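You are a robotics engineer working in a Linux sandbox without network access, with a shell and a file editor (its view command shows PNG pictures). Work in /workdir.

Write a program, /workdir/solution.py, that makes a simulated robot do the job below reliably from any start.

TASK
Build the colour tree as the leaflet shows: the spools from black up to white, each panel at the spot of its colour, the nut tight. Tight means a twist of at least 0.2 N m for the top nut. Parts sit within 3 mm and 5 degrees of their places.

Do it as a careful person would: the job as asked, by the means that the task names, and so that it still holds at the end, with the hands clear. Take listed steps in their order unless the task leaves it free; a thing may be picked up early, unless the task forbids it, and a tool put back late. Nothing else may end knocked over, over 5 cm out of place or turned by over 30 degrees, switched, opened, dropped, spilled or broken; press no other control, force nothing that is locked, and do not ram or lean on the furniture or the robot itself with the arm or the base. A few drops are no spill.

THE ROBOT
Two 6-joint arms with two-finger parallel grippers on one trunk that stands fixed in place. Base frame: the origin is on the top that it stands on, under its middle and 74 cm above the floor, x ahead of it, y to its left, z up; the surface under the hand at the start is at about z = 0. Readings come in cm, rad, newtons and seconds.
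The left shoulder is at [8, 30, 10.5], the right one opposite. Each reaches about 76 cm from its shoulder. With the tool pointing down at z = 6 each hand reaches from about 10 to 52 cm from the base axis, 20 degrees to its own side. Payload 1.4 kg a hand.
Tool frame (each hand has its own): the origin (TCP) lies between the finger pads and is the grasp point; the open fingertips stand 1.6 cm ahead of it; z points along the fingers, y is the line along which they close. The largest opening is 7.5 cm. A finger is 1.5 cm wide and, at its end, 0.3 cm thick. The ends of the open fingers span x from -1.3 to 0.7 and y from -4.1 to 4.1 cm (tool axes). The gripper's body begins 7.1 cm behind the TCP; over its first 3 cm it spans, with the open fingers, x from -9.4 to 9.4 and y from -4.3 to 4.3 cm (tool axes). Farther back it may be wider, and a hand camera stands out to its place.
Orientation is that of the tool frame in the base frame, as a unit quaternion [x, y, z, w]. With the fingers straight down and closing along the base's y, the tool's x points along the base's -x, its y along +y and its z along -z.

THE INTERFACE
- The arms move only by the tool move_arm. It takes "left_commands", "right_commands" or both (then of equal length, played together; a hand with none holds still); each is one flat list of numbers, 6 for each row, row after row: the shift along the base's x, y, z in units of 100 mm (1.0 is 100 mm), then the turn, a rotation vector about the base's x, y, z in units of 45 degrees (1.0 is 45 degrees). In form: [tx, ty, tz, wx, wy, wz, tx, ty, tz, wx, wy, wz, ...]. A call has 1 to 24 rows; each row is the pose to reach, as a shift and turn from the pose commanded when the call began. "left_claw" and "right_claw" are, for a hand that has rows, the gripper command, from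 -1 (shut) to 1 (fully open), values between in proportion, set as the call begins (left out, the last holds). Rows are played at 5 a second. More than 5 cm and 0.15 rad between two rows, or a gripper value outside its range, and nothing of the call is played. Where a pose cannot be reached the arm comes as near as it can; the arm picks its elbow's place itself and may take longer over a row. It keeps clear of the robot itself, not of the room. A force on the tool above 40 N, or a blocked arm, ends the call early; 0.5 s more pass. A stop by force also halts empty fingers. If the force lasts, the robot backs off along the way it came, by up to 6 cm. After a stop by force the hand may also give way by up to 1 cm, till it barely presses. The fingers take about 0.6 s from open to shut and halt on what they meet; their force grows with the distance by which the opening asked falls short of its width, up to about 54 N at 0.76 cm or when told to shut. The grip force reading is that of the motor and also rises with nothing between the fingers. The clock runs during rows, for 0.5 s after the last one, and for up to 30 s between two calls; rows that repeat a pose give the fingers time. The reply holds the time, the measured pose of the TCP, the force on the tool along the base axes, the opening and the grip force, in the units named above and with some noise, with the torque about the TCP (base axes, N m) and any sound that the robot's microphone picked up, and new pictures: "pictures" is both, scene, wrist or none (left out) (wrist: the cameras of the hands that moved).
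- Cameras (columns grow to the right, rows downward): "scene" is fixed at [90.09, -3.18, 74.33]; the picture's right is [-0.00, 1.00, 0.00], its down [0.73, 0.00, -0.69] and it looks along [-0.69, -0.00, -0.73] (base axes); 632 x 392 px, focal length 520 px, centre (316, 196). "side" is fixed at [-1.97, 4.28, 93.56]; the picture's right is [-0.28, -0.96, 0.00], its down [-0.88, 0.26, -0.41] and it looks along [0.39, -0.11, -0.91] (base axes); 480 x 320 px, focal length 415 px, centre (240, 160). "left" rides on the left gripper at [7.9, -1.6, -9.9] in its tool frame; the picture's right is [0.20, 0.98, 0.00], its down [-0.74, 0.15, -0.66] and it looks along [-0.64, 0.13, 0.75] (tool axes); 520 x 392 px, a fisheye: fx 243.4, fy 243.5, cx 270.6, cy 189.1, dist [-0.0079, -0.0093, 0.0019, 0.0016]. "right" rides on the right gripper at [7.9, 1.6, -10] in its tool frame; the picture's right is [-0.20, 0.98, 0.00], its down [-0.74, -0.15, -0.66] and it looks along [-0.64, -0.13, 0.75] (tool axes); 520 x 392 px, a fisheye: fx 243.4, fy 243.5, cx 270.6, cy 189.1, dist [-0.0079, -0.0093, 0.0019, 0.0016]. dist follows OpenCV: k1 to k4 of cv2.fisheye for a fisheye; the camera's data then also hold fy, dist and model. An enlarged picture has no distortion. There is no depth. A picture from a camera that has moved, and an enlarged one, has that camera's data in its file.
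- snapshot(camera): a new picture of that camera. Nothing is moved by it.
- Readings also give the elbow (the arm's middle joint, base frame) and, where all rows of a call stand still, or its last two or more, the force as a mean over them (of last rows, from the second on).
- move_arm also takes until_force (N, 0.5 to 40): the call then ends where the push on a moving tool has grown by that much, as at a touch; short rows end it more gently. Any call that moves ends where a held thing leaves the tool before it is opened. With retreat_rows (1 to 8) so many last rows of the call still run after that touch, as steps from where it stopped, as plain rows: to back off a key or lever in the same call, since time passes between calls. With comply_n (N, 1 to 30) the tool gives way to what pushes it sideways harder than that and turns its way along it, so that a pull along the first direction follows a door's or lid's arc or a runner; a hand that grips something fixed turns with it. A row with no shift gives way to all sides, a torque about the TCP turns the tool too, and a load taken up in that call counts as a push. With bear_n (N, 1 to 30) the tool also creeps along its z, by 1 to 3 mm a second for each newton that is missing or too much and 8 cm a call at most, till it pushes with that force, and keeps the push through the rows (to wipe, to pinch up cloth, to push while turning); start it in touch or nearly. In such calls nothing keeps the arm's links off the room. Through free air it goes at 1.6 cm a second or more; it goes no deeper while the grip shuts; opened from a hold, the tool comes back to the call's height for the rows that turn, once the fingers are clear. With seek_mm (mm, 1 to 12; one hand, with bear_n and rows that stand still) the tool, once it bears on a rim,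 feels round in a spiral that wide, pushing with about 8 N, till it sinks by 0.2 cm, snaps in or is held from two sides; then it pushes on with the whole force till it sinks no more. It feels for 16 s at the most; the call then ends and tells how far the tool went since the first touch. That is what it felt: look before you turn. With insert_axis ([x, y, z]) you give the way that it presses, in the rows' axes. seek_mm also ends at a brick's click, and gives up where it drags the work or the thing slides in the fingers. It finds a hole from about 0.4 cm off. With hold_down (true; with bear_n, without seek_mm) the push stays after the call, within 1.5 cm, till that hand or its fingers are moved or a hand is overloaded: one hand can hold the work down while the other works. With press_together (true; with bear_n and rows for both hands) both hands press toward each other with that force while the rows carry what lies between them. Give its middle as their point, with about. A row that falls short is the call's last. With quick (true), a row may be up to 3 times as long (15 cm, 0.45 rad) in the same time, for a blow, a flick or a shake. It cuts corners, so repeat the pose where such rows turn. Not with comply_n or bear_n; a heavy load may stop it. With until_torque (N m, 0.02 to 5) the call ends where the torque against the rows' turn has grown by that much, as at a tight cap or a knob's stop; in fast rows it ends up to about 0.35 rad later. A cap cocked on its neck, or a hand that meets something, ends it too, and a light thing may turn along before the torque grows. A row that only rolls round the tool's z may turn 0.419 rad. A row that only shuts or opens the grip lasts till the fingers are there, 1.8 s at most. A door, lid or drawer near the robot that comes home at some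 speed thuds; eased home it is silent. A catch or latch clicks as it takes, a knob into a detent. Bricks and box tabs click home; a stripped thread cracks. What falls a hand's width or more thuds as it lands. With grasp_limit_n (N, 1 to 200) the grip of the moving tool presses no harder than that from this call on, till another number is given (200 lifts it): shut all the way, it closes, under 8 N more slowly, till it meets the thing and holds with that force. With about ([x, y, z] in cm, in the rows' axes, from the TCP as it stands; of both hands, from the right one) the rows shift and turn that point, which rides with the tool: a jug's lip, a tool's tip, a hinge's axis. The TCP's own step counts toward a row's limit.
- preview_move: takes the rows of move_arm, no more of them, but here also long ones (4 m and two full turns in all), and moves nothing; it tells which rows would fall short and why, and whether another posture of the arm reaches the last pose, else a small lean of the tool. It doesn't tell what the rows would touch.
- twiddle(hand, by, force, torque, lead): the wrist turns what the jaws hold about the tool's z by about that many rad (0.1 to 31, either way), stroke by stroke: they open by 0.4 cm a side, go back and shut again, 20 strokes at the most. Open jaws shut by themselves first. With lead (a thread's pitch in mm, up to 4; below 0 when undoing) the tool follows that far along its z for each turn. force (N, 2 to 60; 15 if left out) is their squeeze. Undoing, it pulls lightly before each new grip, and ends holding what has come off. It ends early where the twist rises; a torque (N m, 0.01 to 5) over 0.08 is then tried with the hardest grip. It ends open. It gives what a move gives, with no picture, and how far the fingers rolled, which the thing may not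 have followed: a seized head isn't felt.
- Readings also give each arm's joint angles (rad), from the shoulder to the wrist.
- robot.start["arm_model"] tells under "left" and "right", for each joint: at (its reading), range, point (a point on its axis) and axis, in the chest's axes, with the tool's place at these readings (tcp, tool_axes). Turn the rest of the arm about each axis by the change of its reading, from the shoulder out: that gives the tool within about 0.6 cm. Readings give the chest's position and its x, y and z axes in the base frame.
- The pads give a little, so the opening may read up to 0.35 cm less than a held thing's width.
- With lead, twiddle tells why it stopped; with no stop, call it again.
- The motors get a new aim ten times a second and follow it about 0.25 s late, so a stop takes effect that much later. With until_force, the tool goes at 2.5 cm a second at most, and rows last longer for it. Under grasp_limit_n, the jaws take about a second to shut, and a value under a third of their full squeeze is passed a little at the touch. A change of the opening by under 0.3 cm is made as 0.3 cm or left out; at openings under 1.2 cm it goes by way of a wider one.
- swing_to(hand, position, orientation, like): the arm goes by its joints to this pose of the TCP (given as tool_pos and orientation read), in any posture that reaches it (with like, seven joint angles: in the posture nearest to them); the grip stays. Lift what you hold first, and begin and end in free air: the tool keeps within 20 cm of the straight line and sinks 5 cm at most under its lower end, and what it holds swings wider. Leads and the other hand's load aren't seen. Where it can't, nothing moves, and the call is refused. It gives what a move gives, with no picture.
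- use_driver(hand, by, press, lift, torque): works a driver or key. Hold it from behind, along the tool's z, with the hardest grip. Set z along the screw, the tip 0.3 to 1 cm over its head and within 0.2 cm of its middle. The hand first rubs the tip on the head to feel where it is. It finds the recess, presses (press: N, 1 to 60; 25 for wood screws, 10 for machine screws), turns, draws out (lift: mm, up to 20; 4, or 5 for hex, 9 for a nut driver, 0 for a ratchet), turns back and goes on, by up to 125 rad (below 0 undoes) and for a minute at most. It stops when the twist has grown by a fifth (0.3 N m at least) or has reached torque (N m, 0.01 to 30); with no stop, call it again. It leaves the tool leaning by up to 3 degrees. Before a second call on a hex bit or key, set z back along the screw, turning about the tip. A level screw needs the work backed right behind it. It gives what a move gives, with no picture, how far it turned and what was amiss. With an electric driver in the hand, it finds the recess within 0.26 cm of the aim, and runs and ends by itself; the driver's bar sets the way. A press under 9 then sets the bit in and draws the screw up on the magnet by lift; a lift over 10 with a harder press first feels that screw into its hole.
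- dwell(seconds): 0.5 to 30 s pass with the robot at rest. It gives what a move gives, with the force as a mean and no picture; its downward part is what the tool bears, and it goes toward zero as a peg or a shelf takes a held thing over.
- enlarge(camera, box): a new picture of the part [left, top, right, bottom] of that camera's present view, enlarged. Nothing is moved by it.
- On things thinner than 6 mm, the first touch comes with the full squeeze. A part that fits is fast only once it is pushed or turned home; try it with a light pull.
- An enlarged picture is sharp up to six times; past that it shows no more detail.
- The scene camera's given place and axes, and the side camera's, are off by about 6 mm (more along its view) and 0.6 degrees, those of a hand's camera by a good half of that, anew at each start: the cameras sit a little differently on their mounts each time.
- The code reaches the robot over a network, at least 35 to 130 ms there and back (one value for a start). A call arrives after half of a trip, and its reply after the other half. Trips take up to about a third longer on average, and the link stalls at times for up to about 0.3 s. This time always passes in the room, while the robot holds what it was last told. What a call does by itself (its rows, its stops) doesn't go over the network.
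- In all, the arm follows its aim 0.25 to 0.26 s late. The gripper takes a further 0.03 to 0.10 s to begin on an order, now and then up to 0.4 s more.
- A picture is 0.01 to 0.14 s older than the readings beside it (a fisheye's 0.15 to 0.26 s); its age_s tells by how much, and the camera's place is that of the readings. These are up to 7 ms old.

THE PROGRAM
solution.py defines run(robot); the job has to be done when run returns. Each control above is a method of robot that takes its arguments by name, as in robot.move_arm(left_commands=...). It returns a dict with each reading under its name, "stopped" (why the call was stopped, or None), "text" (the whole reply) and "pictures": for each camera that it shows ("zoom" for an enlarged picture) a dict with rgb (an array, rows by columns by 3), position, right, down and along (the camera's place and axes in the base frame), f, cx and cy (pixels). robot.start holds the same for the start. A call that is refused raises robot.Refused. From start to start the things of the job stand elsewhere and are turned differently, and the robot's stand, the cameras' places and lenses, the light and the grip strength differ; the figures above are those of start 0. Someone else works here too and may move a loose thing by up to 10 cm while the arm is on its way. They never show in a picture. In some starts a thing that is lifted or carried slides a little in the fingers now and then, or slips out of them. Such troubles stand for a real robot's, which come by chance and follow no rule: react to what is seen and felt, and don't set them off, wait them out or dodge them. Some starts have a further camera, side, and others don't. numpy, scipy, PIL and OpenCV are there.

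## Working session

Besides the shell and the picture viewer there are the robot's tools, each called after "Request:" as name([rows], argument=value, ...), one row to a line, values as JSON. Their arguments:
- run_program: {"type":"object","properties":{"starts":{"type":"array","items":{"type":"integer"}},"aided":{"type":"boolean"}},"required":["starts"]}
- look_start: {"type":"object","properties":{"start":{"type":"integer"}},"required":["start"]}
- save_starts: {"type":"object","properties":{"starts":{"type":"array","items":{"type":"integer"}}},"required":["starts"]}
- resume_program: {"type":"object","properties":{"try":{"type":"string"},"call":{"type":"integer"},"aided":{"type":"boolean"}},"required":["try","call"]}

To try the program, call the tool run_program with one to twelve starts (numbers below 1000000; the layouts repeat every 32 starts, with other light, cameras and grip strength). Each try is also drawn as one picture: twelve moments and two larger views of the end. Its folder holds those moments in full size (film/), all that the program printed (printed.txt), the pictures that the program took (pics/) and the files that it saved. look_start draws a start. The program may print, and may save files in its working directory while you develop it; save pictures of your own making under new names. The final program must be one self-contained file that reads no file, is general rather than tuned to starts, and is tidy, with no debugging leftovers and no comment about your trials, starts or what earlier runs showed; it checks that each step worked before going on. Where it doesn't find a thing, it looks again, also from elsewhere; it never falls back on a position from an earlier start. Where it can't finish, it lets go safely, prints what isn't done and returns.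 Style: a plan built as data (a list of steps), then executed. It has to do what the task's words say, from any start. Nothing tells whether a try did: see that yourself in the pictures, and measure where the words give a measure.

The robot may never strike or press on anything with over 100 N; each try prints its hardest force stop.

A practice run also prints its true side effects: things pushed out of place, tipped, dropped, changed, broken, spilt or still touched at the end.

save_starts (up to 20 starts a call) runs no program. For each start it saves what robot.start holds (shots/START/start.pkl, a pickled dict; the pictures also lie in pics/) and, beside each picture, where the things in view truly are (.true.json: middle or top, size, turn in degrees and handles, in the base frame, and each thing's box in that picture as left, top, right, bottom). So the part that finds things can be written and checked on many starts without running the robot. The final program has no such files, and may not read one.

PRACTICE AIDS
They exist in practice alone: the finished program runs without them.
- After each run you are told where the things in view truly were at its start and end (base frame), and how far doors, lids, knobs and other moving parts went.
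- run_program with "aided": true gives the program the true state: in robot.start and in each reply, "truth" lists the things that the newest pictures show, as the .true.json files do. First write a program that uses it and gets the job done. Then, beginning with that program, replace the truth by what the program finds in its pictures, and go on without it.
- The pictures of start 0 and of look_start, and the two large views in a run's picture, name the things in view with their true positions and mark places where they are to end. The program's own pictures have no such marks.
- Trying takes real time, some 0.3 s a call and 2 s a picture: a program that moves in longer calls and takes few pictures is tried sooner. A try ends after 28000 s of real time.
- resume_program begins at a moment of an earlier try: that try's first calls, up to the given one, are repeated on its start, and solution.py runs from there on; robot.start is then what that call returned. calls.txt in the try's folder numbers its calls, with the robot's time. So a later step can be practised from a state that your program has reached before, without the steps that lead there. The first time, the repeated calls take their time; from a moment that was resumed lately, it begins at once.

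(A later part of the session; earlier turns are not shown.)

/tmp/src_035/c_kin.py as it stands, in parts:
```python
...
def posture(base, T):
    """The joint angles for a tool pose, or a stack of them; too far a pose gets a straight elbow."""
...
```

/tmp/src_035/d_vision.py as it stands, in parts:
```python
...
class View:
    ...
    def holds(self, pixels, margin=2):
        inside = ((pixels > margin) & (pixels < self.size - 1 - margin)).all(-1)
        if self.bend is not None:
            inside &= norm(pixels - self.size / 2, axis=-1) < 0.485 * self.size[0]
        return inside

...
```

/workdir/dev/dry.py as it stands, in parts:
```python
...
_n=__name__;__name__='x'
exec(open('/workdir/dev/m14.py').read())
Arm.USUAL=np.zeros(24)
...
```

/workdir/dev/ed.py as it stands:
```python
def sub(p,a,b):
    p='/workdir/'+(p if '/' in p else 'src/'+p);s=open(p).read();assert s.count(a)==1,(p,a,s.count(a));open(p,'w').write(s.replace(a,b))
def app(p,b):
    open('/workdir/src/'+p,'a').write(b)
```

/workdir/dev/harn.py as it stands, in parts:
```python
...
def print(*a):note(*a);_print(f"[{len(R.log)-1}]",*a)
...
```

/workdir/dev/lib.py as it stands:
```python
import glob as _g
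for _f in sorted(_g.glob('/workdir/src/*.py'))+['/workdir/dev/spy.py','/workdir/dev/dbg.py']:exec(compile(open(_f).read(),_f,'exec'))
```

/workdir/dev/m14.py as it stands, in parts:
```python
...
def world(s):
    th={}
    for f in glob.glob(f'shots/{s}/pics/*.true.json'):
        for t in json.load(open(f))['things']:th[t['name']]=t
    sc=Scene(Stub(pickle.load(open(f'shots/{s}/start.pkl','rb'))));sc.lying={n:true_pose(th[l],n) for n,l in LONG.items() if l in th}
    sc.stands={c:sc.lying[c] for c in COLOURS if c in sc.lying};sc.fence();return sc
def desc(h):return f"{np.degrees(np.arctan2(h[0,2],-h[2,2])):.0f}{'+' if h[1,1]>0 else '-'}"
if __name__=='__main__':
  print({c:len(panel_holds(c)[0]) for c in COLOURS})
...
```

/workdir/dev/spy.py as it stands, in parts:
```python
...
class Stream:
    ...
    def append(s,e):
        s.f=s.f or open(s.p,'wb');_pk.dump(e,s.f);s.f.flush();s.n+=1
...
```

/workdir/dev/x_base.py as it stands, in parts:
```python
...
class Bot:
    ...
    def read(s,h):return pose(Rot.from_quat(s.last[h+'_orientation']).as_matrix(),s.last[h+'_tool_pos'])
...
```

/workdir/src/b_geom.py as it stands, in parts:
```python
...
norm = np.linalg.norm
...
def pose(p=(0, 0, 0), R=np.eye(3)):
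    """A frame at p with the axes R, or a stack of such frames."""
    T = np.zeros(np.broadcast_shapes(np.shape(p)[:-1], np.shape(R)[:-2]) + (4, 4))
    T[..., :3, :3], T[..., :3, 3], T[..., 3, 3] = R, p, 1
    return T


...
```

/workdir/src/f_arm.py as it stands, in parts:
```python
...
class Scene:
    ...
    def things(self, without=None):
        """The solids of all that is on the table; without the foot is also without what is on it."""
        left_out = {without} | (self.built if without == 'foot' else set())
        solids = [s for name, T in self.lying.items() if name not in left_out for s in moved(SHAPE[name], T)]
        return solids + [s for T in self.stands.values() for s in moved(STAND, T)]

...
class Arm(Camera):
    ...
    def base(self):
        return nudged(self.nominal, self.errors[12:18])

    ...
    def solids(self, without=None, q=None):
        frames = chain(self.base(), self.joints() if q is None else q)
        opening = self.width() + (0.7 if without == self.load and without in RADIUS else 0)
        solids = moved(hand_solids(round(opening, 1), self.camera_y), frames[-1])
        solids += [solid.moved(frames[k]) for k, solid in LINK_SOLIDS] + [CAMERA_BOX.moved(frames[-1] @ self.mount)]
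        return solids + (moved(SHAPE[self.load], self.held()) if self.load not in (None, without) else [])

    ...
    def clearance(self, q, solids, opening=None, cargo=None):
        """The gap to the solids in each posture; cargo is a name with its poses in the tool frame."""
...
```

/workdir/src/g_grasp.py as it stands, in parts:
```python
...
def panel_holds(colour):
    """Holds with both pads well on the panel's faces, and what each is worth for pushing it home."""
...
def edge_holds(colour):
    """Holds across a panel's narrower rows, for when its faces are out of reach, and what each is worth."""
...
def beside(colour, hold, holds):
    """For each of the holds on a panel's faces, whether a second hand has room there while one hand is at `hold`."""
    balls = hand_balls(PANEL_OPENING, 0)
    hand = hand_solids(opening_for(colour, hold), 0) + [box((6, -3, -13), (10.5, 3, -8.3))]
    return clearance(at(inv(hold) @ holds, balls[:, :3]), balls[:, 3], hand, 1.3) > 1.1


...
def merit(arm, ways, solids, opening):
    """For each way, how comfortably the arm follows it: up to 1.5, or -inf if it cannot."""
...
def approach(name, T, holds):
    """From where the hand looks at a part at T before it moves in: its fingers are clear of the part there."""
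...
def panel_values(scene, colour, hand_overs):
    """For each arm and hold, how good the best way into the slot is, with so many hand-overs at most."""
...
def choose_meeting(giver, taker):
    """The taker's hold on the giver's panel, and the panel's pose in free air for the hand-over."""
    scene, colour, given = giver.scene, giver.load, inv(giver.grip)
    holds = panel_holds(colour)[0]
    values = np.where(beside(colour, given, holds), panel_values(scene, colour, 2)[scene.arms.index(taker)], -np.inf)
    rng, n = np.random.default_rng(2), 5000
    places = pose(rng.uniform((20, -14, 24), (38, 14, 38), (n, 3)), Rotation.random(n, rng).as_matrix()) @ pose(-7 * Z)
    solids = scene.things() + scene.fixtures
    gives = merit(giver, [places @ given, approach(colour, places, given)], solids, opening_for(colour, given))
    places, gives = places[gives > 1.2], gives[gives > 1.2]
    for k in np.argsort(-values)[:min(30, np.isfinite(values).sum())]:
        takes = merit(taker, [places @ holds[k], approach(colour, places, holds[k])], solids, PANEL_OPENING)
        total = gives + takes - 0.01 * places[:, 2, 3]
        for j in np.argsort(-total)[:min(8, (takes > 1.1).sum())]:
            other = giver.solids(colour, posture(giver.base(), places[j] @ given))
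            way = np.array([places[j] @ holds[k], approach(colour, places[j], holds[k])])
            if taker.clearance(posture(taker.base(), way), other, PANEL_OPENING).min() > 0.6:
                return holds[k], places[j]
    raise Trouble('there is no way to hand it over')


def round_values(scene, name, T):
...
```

```bash
cd /workdir; export OMP_NUM_THREADS=1; cat > /tmp/t.py <<'EOF'
exec(open('dev/m14.py').read().replace("__name__=='__main__'","0"))
sc=world(4);c='yellow';sc.lying.pop(c)
E,w=edge_holds(c);H=panel_holds(c)[0];V=panel_values(sc,c,2)
rng,n=np.random.default_rng(2),5000
places=pose(rng.uniform((20,-14,24),(38,14,38),(n,3)),Rotation.random(n,rng).as_matrix())@pose(-7*Z);solids=sc.things()+sc.fixtures
giver,taker=sc.arms[1],sc.arms[0]
for e in E[(np.abs(E[:,1,2])>.999)&(np.abs(np.abs(E[:,1,3])-1.25)<.05)&(np.abs(E[:,2,3]-5.7)<.1)]:
    v=np.where(beside(c,e,H),V[0],-np.inf);g=merit(giver,[places@e,approach(c,places,e)],solids,7.5);P=places[g>1.2]
    print(e[:3,3].round(1),e[2,0].round(),len(P),(g>.8).sum())
    o=[]
    for k in np.argsort(-v)[:120:6]:
        t=merit(taker,[P@H[k],approach(c,P,H[k])],solids,3);ok=0
        for j in np.flatnonzero(t>1.1)[:8]:
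            other=giver.solids(c,posture(giver.base(),P[j]@e));way=np.array([P[j]@H[k],approach(c,P[j],H[k])]);ok+=taker.clearance(posture(taker.base(),way),other,3).min()>.6
        o.append(f"{desc(H[k])}/{v[k]:.1f}/{(t>1.1).sum()}/{ok}")
    print(' '.join(o))
EOF
python3 /tmp/t.py
```

```text
[0.5 1.2 5.7] -1.0 267 311
30+/1.4/0/0 30+/1.4/0/0 37+/1.3/0/0 22+/1.3/0/0 30+/1.3/0/0 37+/1.2/0/0 15+/1.2/0/0 37+/1.2/0/0 30+/1.1/0/0 37+/1.0/0/0 37+/1.0/0/0 30+/0.8/0/0 37+/0.7/0/0 60+/0.7/0/0 45+/0.5/0/0 15+/0.2/0/0 0+/-0.0/0/0 8-/-0.0/26/8 8-/-0.0/25/8 0+/-0.0/0/0
[0.5 1.2 5.7] 1.0 243 283
30+/1.4/0/0 37+/1.4/0/0 30+/1.3/0/0 30+/1.3/0/0 22+/1.3/0/0 30+/1.3/0/0 22+/1.3/0/0 30+/1.2/0/0 22+/1.2/0/0 30+/1.1/0/0 45+/1.1/1/1 22+/1.0/0/0 15+/0.9/0/0 22+/0.8/0/0 75+/0.8/1/1 45+/0.7/0/0 22+/0.6/0/0 75+/0.5/1/1 75+/0.4/1/1 15+/0.2/0/0
[ 0.5 -1.2  5.7] 1.0 236 283
30+/1.4/5/5 37+/1.4/5/5 30+/1.3/6/6 30+/1.3/7/7 22+/1.3/11/8 30+/1.3/9/8 22+/1.3/13/8 30+/1.2/10/8 22+/1.2/12/8 30+/1.1/10/8 45+/1.1/5/5 22+/1.0/12/8 15+/0.9/12/8 22+/0.8/10/8 75+/0.8/0/0 45+/0.7/5/5 22+/0.6/12/8 75+/0.5/0/0 75+/0.4/0/0 15+/0.2/11/8
[ 0.5 -1.2  5.7] -1.0 251 281
30+/1.4/28/8 30+/1.4/30/8 37+/1.3/35/8 22+/1.3/30/8 30+/1.3/33/8 37+/1.2/40/8 15+/1.2/25/8 37+/1.2/40/8 30+/1.1/35/8 37+/1.0/31/8 37+/1.0/32/8 30+/0.8/29/8 37+/0.7/32/8 60+/0.7/31/8 45+/0.5/34/8 15+/0.2/23/8 0+/-0.0/27/8 8-/-0.0/2/2 8-/-0.0/2/2 0+/-0.0/27/8
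```

```bash
cd /workdir; export OMP_NUM_THREADS=1; cat > /tmp/ed7.py <<'EOF'
exec(open('dev/ed.py').read())
sub('g_grasp.py','''    for k in np.argsort(-values)[:min(30, np.isfinite(values).sum())]:
''','''    for _ in range(min(200, np.isfinite(values).sum())):
        k = values.argmax()
''')
sub('g_grasp.py','''                return holds[k], places[j]
''','''                return holds[k], places[j]
        values -= 0.4 * (norm(holds[:, :3, :3] - holds[k, :3, :3], axis=(1, 2)) < 0.01)
        values[k] = -np.inf
''')
EOF
python3 /tmp/ed7.py; (python3 dev/m35.py 4 yellow 8; python3 dev/m35.py 6 green 6;python3 dev/dry.py 8) > /tmp/o1 2>&1 & (python3 dev/m35.py 7 purple 6;python3 dev/m35.py 9 orange 6; python3 dev/dry.py 6 15) > /tmp/o2 2>&1; wait; cat /tmp/o1 /tmp/o2
```

```text
4 yellow [ 47. -34.] -72 gap 3.0 r[90:0 z5.7] >l-45- >r-135- >l30+ OK 21
4 yellow [ 42. -31.] -112 gap 3.0 r[90:0 z6.3] >l30+ OK 1
4 yellow [ 32. -34.] -175 gap 6.0 r[90:0 z6.3] >l30+ OK 1
4 yellow [ 38. -33.] 11 gap 3.0 r[90:0 z5.7] >l30+ OK 1
4 yellow [ 22. -34.] -65 gap 5.0 r[90:0 z6.3] >l8- >r-135- >l30+ OK 1
4 yellow [ 18. -28.] -75 gap 2.0 r[90:0 z9.3] >l-135- >r135+ >l30+ OK 2
4 yellow [25. -7.] -156 gap 0.0 r[90:0 z9.3] >l30+ OK 1
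4 yellow [24.  0.] -87 gap 1.0 r[90:0 z6.9] >l45+ OK 2
6 green [29. 10.] -109 gap 2.0 l[90:0 z2.1] >r8+ OK 12
6 green [31. 21.] -41 gap 0.0 l[90:0 z2.1] >r8+ OK 1
6 green [19. 29.] -53 gap 9.0 l[90:0 z12.3] >r-135- >l22+ OK 2
6 green [24. 32.] 126 gap 3.0 l[90:10 z5.4] >r8+ OK 1
6 green [25. 31.] 55 gap 4.0 l[90:0 z4.5] >r8+ OK 1
6 green [23. 22.] -66 gap 4.0 l[90:0 z4.5] >r8+ OK 1
8 bla 20 dar 22 mid 18 lig 16 whi 16 [yellow FAIL no hand can reach it ['fetch_panel', 'choose_panel_pick', 'best_pick']] ora 53 red 44 pur 54 blu 34 gre 40 dis 18 nut 51 red 2 ora 3 [yellow FAIL 'yellow' ['fetch_panel', 'choose_panel_pick']] gre 0 blu 3 pur 0 cle 2 rows 3561 cpu 85
7 purple [ 44. -40.] 30 gap 6.0 r[90:0 z5.7] >l-45- >r-135- >l22+ OK 8
7 purple [ 16. -37.] -26 gap 9.0 r[90:0 z12.9] >l-180+ >r-90- >l22+ OK 1
7 purple [30. 33.] 117 gap 1.0 l[90:0 z5.7] >r-180+ >l22+ OK 1
7 purple [ 31. -20.] -18 gap 1.0 r[90:10 z7.8] >l30+ OK 1
7 purple [24. 30.] 152 gap 5.0 l[90:0 z5.7] >r180- >l22+ OK 1
7 purple [33.  1.] -53 gap 0.0 l[90:10 z6.0] >r-135+ >l22+ OK 2
9 orange [21. 21.] 149 gap 5.0 l[90:0 z4.5] >r90+ >l-30- OK 19
9 orange [ 27. -36.] -84 gap 6.0 r[90:0 z4.5] >l-45- OK 1
9 orange [31. 28.] 112 gap 2.0 l[90:0 z12.3] >r-135- >l-45- OK 1
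9 orange [23. 21.] 132 gap 3.0 l[90:0 z5.1] >r75+ >l-30- OK 1
9 orange [ 17. -15.] -44 gap 1.0 r[90:0 z5.1] >l-60+ >r-135- >l-45- OK 1
9 orange [ 20. -10.] -5 gap 0.0 r[90:0 z4.5] >l-45- OK 1
6 bla 18 dar 19 mid 19 lig 16 whi 17 yel 42 ora 24 red 23 pur 44 blu 33 gre 22 dis 17 nut 53 red 1 ora 2 yel 0 gre 0 blu 2 pur 0 cle 1 rows 3134 cpu 59
15 bla 18 dar 20 mid 18 lig 18 whi 15 yel 31 ora 45 red 22 pur 22 blu 23 gre 21 dis 15 nut 51 red 0 ora 2 yel 0 gre 3 blu 1 pur 2 cle 1 rows 2893 cpu 31
```

```bash
cd /workdir; ls; wc -l src/*.py
```

```text
build.sh
dev
mont.py
pics
runs
shots
solution.py
src
start0
    18 src/a_head.py
   256 src/b_geom.py
   144 src/c_kin.py
   347 src/d_vision.py
   170 src/e_find.py
   388 src/f_arm.py
   241 src/g_grasp.py
   416 src/h_skills.py
    97 src/i_survey.py
   145 src/j_plan.py
  2222 total
```

```bash
cd /workdir; cat src/a_head.py src/b_geom.py src/j_plan.py
```

```text
"""Builds the colour tree: five spools, six panels, the top disc and the nut.

Lengths are in cm and poses are 4x4 matrices in the base frame. The heavy foot is the
reference: each hand finds its own true pose from pictures of it, and a part is steered
to its place by what the hand's camera sees of both.
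"""
import collections
import contextlib
import functools
import itertools

import cv2
import numpy as np
from scipy.ndimage import maximum_filter, minimum_filter1d
from scipy.optimize import linear_sum_assignment
from scipy.spatial import ConvexHull
from scipy.spatial.transform import Rotation


# ---------------------------------------------------------------- geometry

X, Y, Z = np.eye(3)
DEG = np.pi / 180
norm = np.linalg.norm


def rx(a):
    c, s = np.cos(a), np.sin(a)
    return np.array([[1, 0, 0], [0, c, -s], [0, s, c]])


def ry(a):
    c, s = np.cos(a), np.sin(a)
    return np.array([[c, 0, s], [0, 1, 0], [-s, 0, c]])


def rz(a):
    c, s = np.cos(a), np.sin(a)
    return np.array([[c, -s, 0], [s, c, 0], [0, 0, 1]])


def pose(p=(0, 0, 0), R=np.eye(3)):
    """A frame at p with the axes R, or a stack of such frames."""
    T = np.zeros(np.broadcast_shapes(np.shape(p)[:-1], np.shape(R)[:-2]) + (4, 4))
    T[..., :3, :3], T[..., :3, 3], T[..., 3, 3] = R, p, 1
    return T


def inv(T):
    return pose(-T[:3, :3].T @ T[:3, 3], T[:3, :3].T)


def at(T, points):
    """The points, given in the frame T; for a stack of frames, a stack of results."""
    origin = T[..., None, :3, 3] if T.ndim > 2 else T[:3, 3]
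    return np.asarray(points, float) @ T[..., :3, :3].swapaxes(-1, -2) + origin


def unit(v):
    return v / (norm(v, axis=-1, keepdims=True) + 1e-12)


def wrap(a):
    return (a + np.pi) % (2 * np.pi) - np.pi


def heading(v):
    return np.arctan2(v[1], v[0])


def turn(w):
    return cv2.Rodrigues(np.asarray(w, float))[0]


def rotvec(R):
    return Rotation.from_matrix(R).as_rotvec()


def lean(T):
    return np.arccos(np.clip(T[2, 2], -1, 1))


def shifted(T, d):
    return pose(d) @ T


def nudged(T, d):
    """T turned about its own origin by d[:3] and shifted by d[3:]."""
    return pose(T[:3, 3] + d[3:], turn(d[:3]) @ T[:3, :3])


def gap(A, B):
    """The nudge that takes B to A."""
    return np.r_[rotvec(A[:3, :3] @ B[:3, :3].T), A[:3, 3] - B[:3, 3]]


def between(A, B, shift, angle):
    """Evenly spaced poses after A and up to B, no farther apart than given."""
    way = gap(B, A)
    count = int(max(norm(way[3:]) / shift, norm(way[:3]) / angle)) + 1
    return np.array([nudged(A, way * k / count) for k in range(1, count + 1)])


def swung(T, w, centre):
    R = turn(w)
    return pose(centre - R @ centre, R) @ T


def doubt(T, shift=0.0, tilt=0.0, pivot=None, axes=np.eye(3)):
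    """Covariance of a nudge of T: shifts along the axes, and turns about them at pivot."""
    arm = T[:3, 3] - (T[:3, 3] if pivot is None else pivot)
    turns = (axes * tilt).T
    rows = np.r_[np.c_[turns, np.cross(turns, arm)], np.c_[np.zeros((3, 3)), (axes * shift).T]]
    return rows.T @ rows + 1e-10 * np.eye(6)


def carried(cov, A, B):
    """The doubt about B that comes of a doubt about A, if the two move as one."""
    M = np.eye(6)
    M[3:, :3] = np.cross(np.eye(3), B[:3, 3] - A[:3, 3]).T
    return M @ cov @ M.T


BEVELS = unit(np.array([d for d in itertools.product((-1, 0, 1), repeat=3) if 0 < np.abs(d).sum() < 3]))


class Solid:
    """A convex body, given by its corners."""

    def __init__(self, corners, planes=None):
        self.corners = np.array(corners, float)
        if planes is None:
            normals = np.unique(np.r_[ConvexHull(self.corners).equations[:, :3], BEVELS].round(4), axis=0)
            planes = np.c_[normals, -(self.corners @ normals.T).max(0)]
        self.planes = planes
        self.centre = self.corners.mean(0)
        self.radius = norm(self.corners - self.centre, axis=1).max()

    def moved(self, T):
        return Solid(at(T, self.corners), self.planes @ inv(T))

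    def distance(self, points):
        return (self.planes[:, :3] @ points.T + self.planes[:, 3:]).max(0)

    def hides(self, points, eye):
        rate = self.planes[:, :3] @ (eye - points).T
        rate[np.abs(rate) < 1e-9] = 1e-9
        t = -(self.planes[:, :3] @ points.T + self.planes[:, 3:]) / rate
        return np.where(rate < 0, t, 0).max(0).clip(0) < np.where(rate > 0, t, 1).min(0).clip(None, 1)


def box(low, high):
    return Solid(list(itertools.product(*zip(low, high))))


def drum(radius, z0, z1, x=0.0, y=0.0):
    return Solid([(x + radius * np.cos(a), y + radius * np.sin(a), z)
                  for a in np.arange(16) * np.pi / 8 for z in (z0, z1)])


def moved(solids, T):
    return [solid.moved(T) for solid in solids]


def hidden(points, eye, solids, slack=0.12):
    """Which of the points lie behind any of the solids."""
    ends = points + unit(eye - points) * slack
    middle = ends.mean(0)
    spread = norm(ends - middle, axis=1).max()
    out = np.zeros(len(points), bool)
    for solid in solids:
        share = np.clip((solid.centre - eye) @ (middle - eye) / norm(middle - eye) ** 2, 0, 1)
        between = norm(eye + share * (middle - eye) - solid.centre) < solid.radius + spread
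        if between and solid.distance(eye[None])[0] > 1.5:
            out |= solid.hides(ends, eye)
    return out


def clearance(points, radii, solids, enough=4.0):
    """For each set of balls (..., n, 3), its least distance from the solids."""
    flat = points.reshape(-1, 3)
    radii = np.broadcast_to(radii, points.shape[:-1]).ravel()
    least = np.full(len(flat), enough)
    low, high = flat.min(0), flat.max(0)
    for solid in solids:
        reach = solid.radius + enough
        if norm(solid.centre - solid.centre.clip(low, high)) < reach + radii.max():
            d = flat - solid.centre
            near = np.flatnonzero(np.einsum('ij,ij->i', d, d) < (reach + radii) ** 2)
            least[near] = np.minimum(least[near], solid.distance(flat[near]) - radii[near])
    return least.reshape(points.shape[:-1]).min(-1)


# ---------------------------------------------------------------- the parts

COLOURS = ('red', 'orange', 'yellow', 'green', 'blue', 'purple')
# Each colour's hue, how far that may vary, and the least strength that it has on a panel.
TINT = dict(red=(6, 13, 0.38), orange=(22, 12, 0.53), yellow=(43, 14, 0.48),
            green=(122, 40, 0.24), blue=(218, 30, 0.3), purple=(285, 42, 0.16))
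CELLS = dict(red=(3, 5, 5, 3, 2), orange=(3, 3, 5, 5, 3), yellow=(3, 3, 3, 4, 5),
             green=(3, 4, 5, 4, 2), blue=(4, 5, 4, 3, 2), purple=(5, 4, 3, 3, 2))
CELL_W, CELL_H, TAB_W, TAB_H, THICK = 1.5, 2.4, 3.5, 1.5, 0.5
SPOOLS = ('black', 'dark grey', 'middle grey', 'light grey', 'white')
RADIUS = dict(zip(SPOOLS, (1.9, 1.775, 1.65, 1.525, 1.4)), disc=2.8, nut=1.4)
HEIGHT = dict(dict.fromkeys(SPOOLS, 2.4), disc=0.8, nut=1.7)
# The outline (radius, height) of each turned part, from the mouth of its bore below to that above.
PROFILE = {name: [(0.57, 0), (r - 0.1, 0), (r, 0.1), (r, h - 0.1), (r - 0.1, h), (0.57, h)]
           for name, r, h in zip(RADIUS, RADIUS.values(), HEIGHT.values())}
COLLAR_R, COLLAR_H = 0.8, 0.6
PROFILE['nut'] = [(0.48, 0), (COLLAR_R, 0), (COLLAR_R, COLLAR_H), (1.33, COLLAR_H), (1.4, 0.67), (1.4, 1.63),
                  (1.33, 1.7), (0.48, 1.7)]
FOOT_R, FOOT_H, SPOT_AT, SPOT_R = 8.0, 2.6, 6.83, 0.8
SLOT_AT, SLOT_L, SLOT_W, SLOT_FLOOR = 3.91, 3.6, 0.56, 1.08
ROD_R, ROD_TOP = 0.4, 16.3
SEAT = dict(zip(HEIGHT, itertools.accumulate(HEIGHT.values(), initial=FOOT_H)))


def panel_boxes(colour):
    """A panel as boxes (low, high). Origin: middle of the tab's end; x outward, z up."""
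    x0, y = -TAB_W / 2, THICK / 2
    boxes = [((x0, -y, 0), (-x0, y, TAB_H))]
    row = 0
    for cells, run in itertools.groupby(CELLS[colour]):
        top = row + len(list(run))
        boxes.append(((x0, -y, TAB_H + row * CELL_H), (x0 + cells * CELL_W, y, TAB_H + top * CELL_H)))
        row = top
    return np.array(boxes)


def panel_outline(colour):
    """The corners (x, z) of a panel, anticlockwise."""
    corners = [(-TAB_W / 2, 0)]
    for low, high in panel_boxes(colour):
        corners += [(high[0], low[2]), (high[0], high[2])]
    return np.array(corners + [(-TAB_W / 2, corners[-1][1])])


def slot_pose(foot, colour):
    R = rz(COLOURS.index(colour) * np.pi / 3)
    return foot @ pose(R @ [SLOT_AT, 0, SLOT_FLOOR], R)


SHAPE = {name: [drum(RADIUS[name], 0, HEIGHT[name])] for name in RADIUS}
SHAPE.update({colour: [box(*b) for b in panel_boxes(colour)] for colour in COLOURS})
SHAPE['nut'] = [drum(COLLAR_R, 0, COLLAR_H), drum(RADIUS['nut'], COLLAR_H, HEIGHT['nut'])]
SHAPE['foot'] = [drum(FOOT_R, 0, FOOT_H), drum(ROD_R, FOOT_H, ROD_TOP)]
STAND_FLOOR = 0.6
STAND = [box((-4, -3.1, -STAND_FLOOR), (5.5, 3.1, 1.6))]


def corners(name, T):
    return at(T, np.concatenate([solid.corners for solid in SHAPE[name]]))


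def middle_of(name):
    return np.array([2, 0, 7.0]) if name in COLOURS else (HEIGHT[name] + COLLAR_H * (name == 'nut')) / 2 * Z


def standing(T):
    return lean(T) < 20 * DEG


def grounded(name, R):
    """The pose of a part with the axes R that touches the table, with its middle over the origin."""
    T = pose(-R @ middle_of(name), R)
    return shifted(T, -corners(name, T)[:, 2].min() * Z)


def resting_doubt(name, T, shift):
    if name in COLOURS and standing(T):
        return doubt(T, [shift, shift, 0.1], np.radians([3, 1, 7]), axes=T[:3, :3])
    if name in COLOURS:
        return doubt(T, [shift, shift, 0.3], np.radians([4, 4, 4]), at(T, middle_of(name)))
    return doubt(T, [shift, shift, 0.03], np.radians([0.1, 0.1, 8 if abs(T[2, 2]) < 0.5 else 0.1]), at(T, middle_of(name)))


# ---------------------------------------------------------------- the steps

def raise_hands(scene):
    for arm in scene.arms:
        arm.rise()


def fetch_round(scene, name):
    """Gets a turned part into a hand that can put it on the rod; from afar, by way of the table's middle."""
    for _ in range(6):
        arm = scene.holder(name)
        if arm is None and not standing(scene.lying[name]):
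            stand_up(scene, name)
            continue
        if arm is None:
            arm, hold = choose_round_pick(scene, name)
            take(arm, name, hold)
        if rod_merit(arm, name, inv(arm.grip)).max() > 0:
            return arm
        places = free_places(scene, name)
        places = places[(pick_merit(arm, name, places[:, None] @ YAWS, inv(arm.grip)) > 0.8).any(1)][::2]
        values = np.array([round_values(scene, name, T)[1].max() for T in places])
        set_down(arm, places[values > values.max(initial=0) - 0.15][:, None] @ YAWS)
    raise Trouble('no hand gets it to the rod')


def fetch_panel(scene, colour):
    """Gets a panel into a hand that can put it in its slot, passing it from hand to hand as often as that needs."""
    arm = scene.holder(colour)
    if arm is None:
        arm, hold = choose_panel_pick(scene, colour)
        take(arm, colour, hold)
    for _ in range(5):
        if not by_edges(colour, inv(arm.grip)) and slot_merit(arm, colour, inv(arm.grip)) > 0:
            return arm
        arm = hand_over(arm)
        check_grip(arm)
    raise Trouble('no hand gets it to its slot')


def thread_on(scene, name):
    if not scene.placed(name):
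        put_on_rod(fetch_round(scene, name))
    if not sits_well(scene, name):
        raise Trouble('it does not sit in its place')


def plug_in(scene, colour):
    if not scene.placed(colour):
        put_in_slot(fetch_panel(scene, colour))
    true_up(scene, colour)


def screw_on(scene, name):
    if not scene.placed(name):
        start_on_thread(fetch_round(scene, name))
    holds = round_holds(name)
    merits = np.array([rod_merit(arm, name, holds).max(-1) for arm in scene.arms])
    side, k = np.unravel_index(merits.argmax(), merits.shape)
    scene.arms[1 - side].park()
    screw_down(scene.arms[side], holds[k])


def clear_hands(scene):
    for arm in scene.arms:
        arm.park()


Step = collections.namedtuple('Step', 'title action part', defaults=[None])
PLAN = [Step('raise the hands', raise_hands),
        Step('find the parts', survey),
        *(Step(f'put the {name} spool on the rod', thread_on, name) for name in SPOOLS),
        *(Step(f'put the {colour} panel in its slot', plug_in, colour)
          for colour in ('yellow', 'orange', 'red', 'purple', 'blue', 'green')),
        Step('put the disc on the rod', thread_on, 'disc'),
        Step('screw the nut on tight', screw_on, 'nut'),
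        *(Step(f'see that the {colour} panel still stands upright', plug_in, colour) for colour in COLOURS),
        Step('clear the hands', clear_hands)]
ATTEMPTS = 5


# ---------------------------------------------------------------- carrying out the plan

def back_off(arm):
    """Gets a hand clear after trouble. It keeps its part only if that is still in the fingers and free to lift."""
    name = arm.load
    if name:
        balls = load_balls(name)
        caught = clearance(at(arm.held(), balls[:, :3]), 0, arm.scene.things()) < -0.3
        if gripping(arm) and not caught:
            return arm.glide(shifted(arm.tool(), 2.5 * Z), keep=0)
        arm.scene.lying[name], arm.load = arm.held(), None
        arm.scene.fallen.add(name)
    arm.jaws(min(FULL_OPENING, arm.width() + 1.5))
    arm.withdraw()


def regain_footing(scene):
    """After trouble: backs the hands off, looks at the whole table anew, and at how a part lies in a hand."""
    for arm in sorted(scene.arms, key=lambda arm: bool(arm.load)):
        with contextlib.suppress(Trouble):
            back_off(arm)
    survey(scene)
    for arm in scene.arms:
        if arm.load:
            review_grip(arm)


def carry_out(scene, step):
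    for attempt in range(ATTEMPTS):
        try:
            if attempt:
                regain_footing(scene)
            if step.part is None:
                step.action(scene)
            elif step.part in scene.lying or scene.holder(step.part):
                step.action(scene, step.part)
            else:
                raise Trouble('it is not to be found')
            return True
        except (Trouble, scene.robot.Refused) as trouble:
            print(f'Trouble with "{step.title}": {trouble}')
    return False


def give_up(scene, steps):
    """Puts what the hands hold on the table, draws them back, and tells what is left undone."""
    for arm in scene.arms:
        with contextlib.suppress(Trouble, scene.robot.Refused):
            if arm.load:
                sides = [pose(R=ry(a * DEG)) for a in ((0, 90, 180, 270) if arm.load in COLOURS else (0,))]
                sides = np.array([shifted(T, -corners(arm.load, T)[:, 2].min() * Z) for T in sides])
                set_down(arm, free_places(scene, arm.load)[:, None, None] @ YAWS[:, None] @ sides)
            arm.park()
    print('Not done:', '; '.join(step.title for step in steps))


def run(robot):
    scene = Scene(robot)
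    for index, step in enumerate(PLAN):
        if not carry_out(scene, step):
            return give_up(scene, PLAN[index:])
    print('The colour tree is built.')
```

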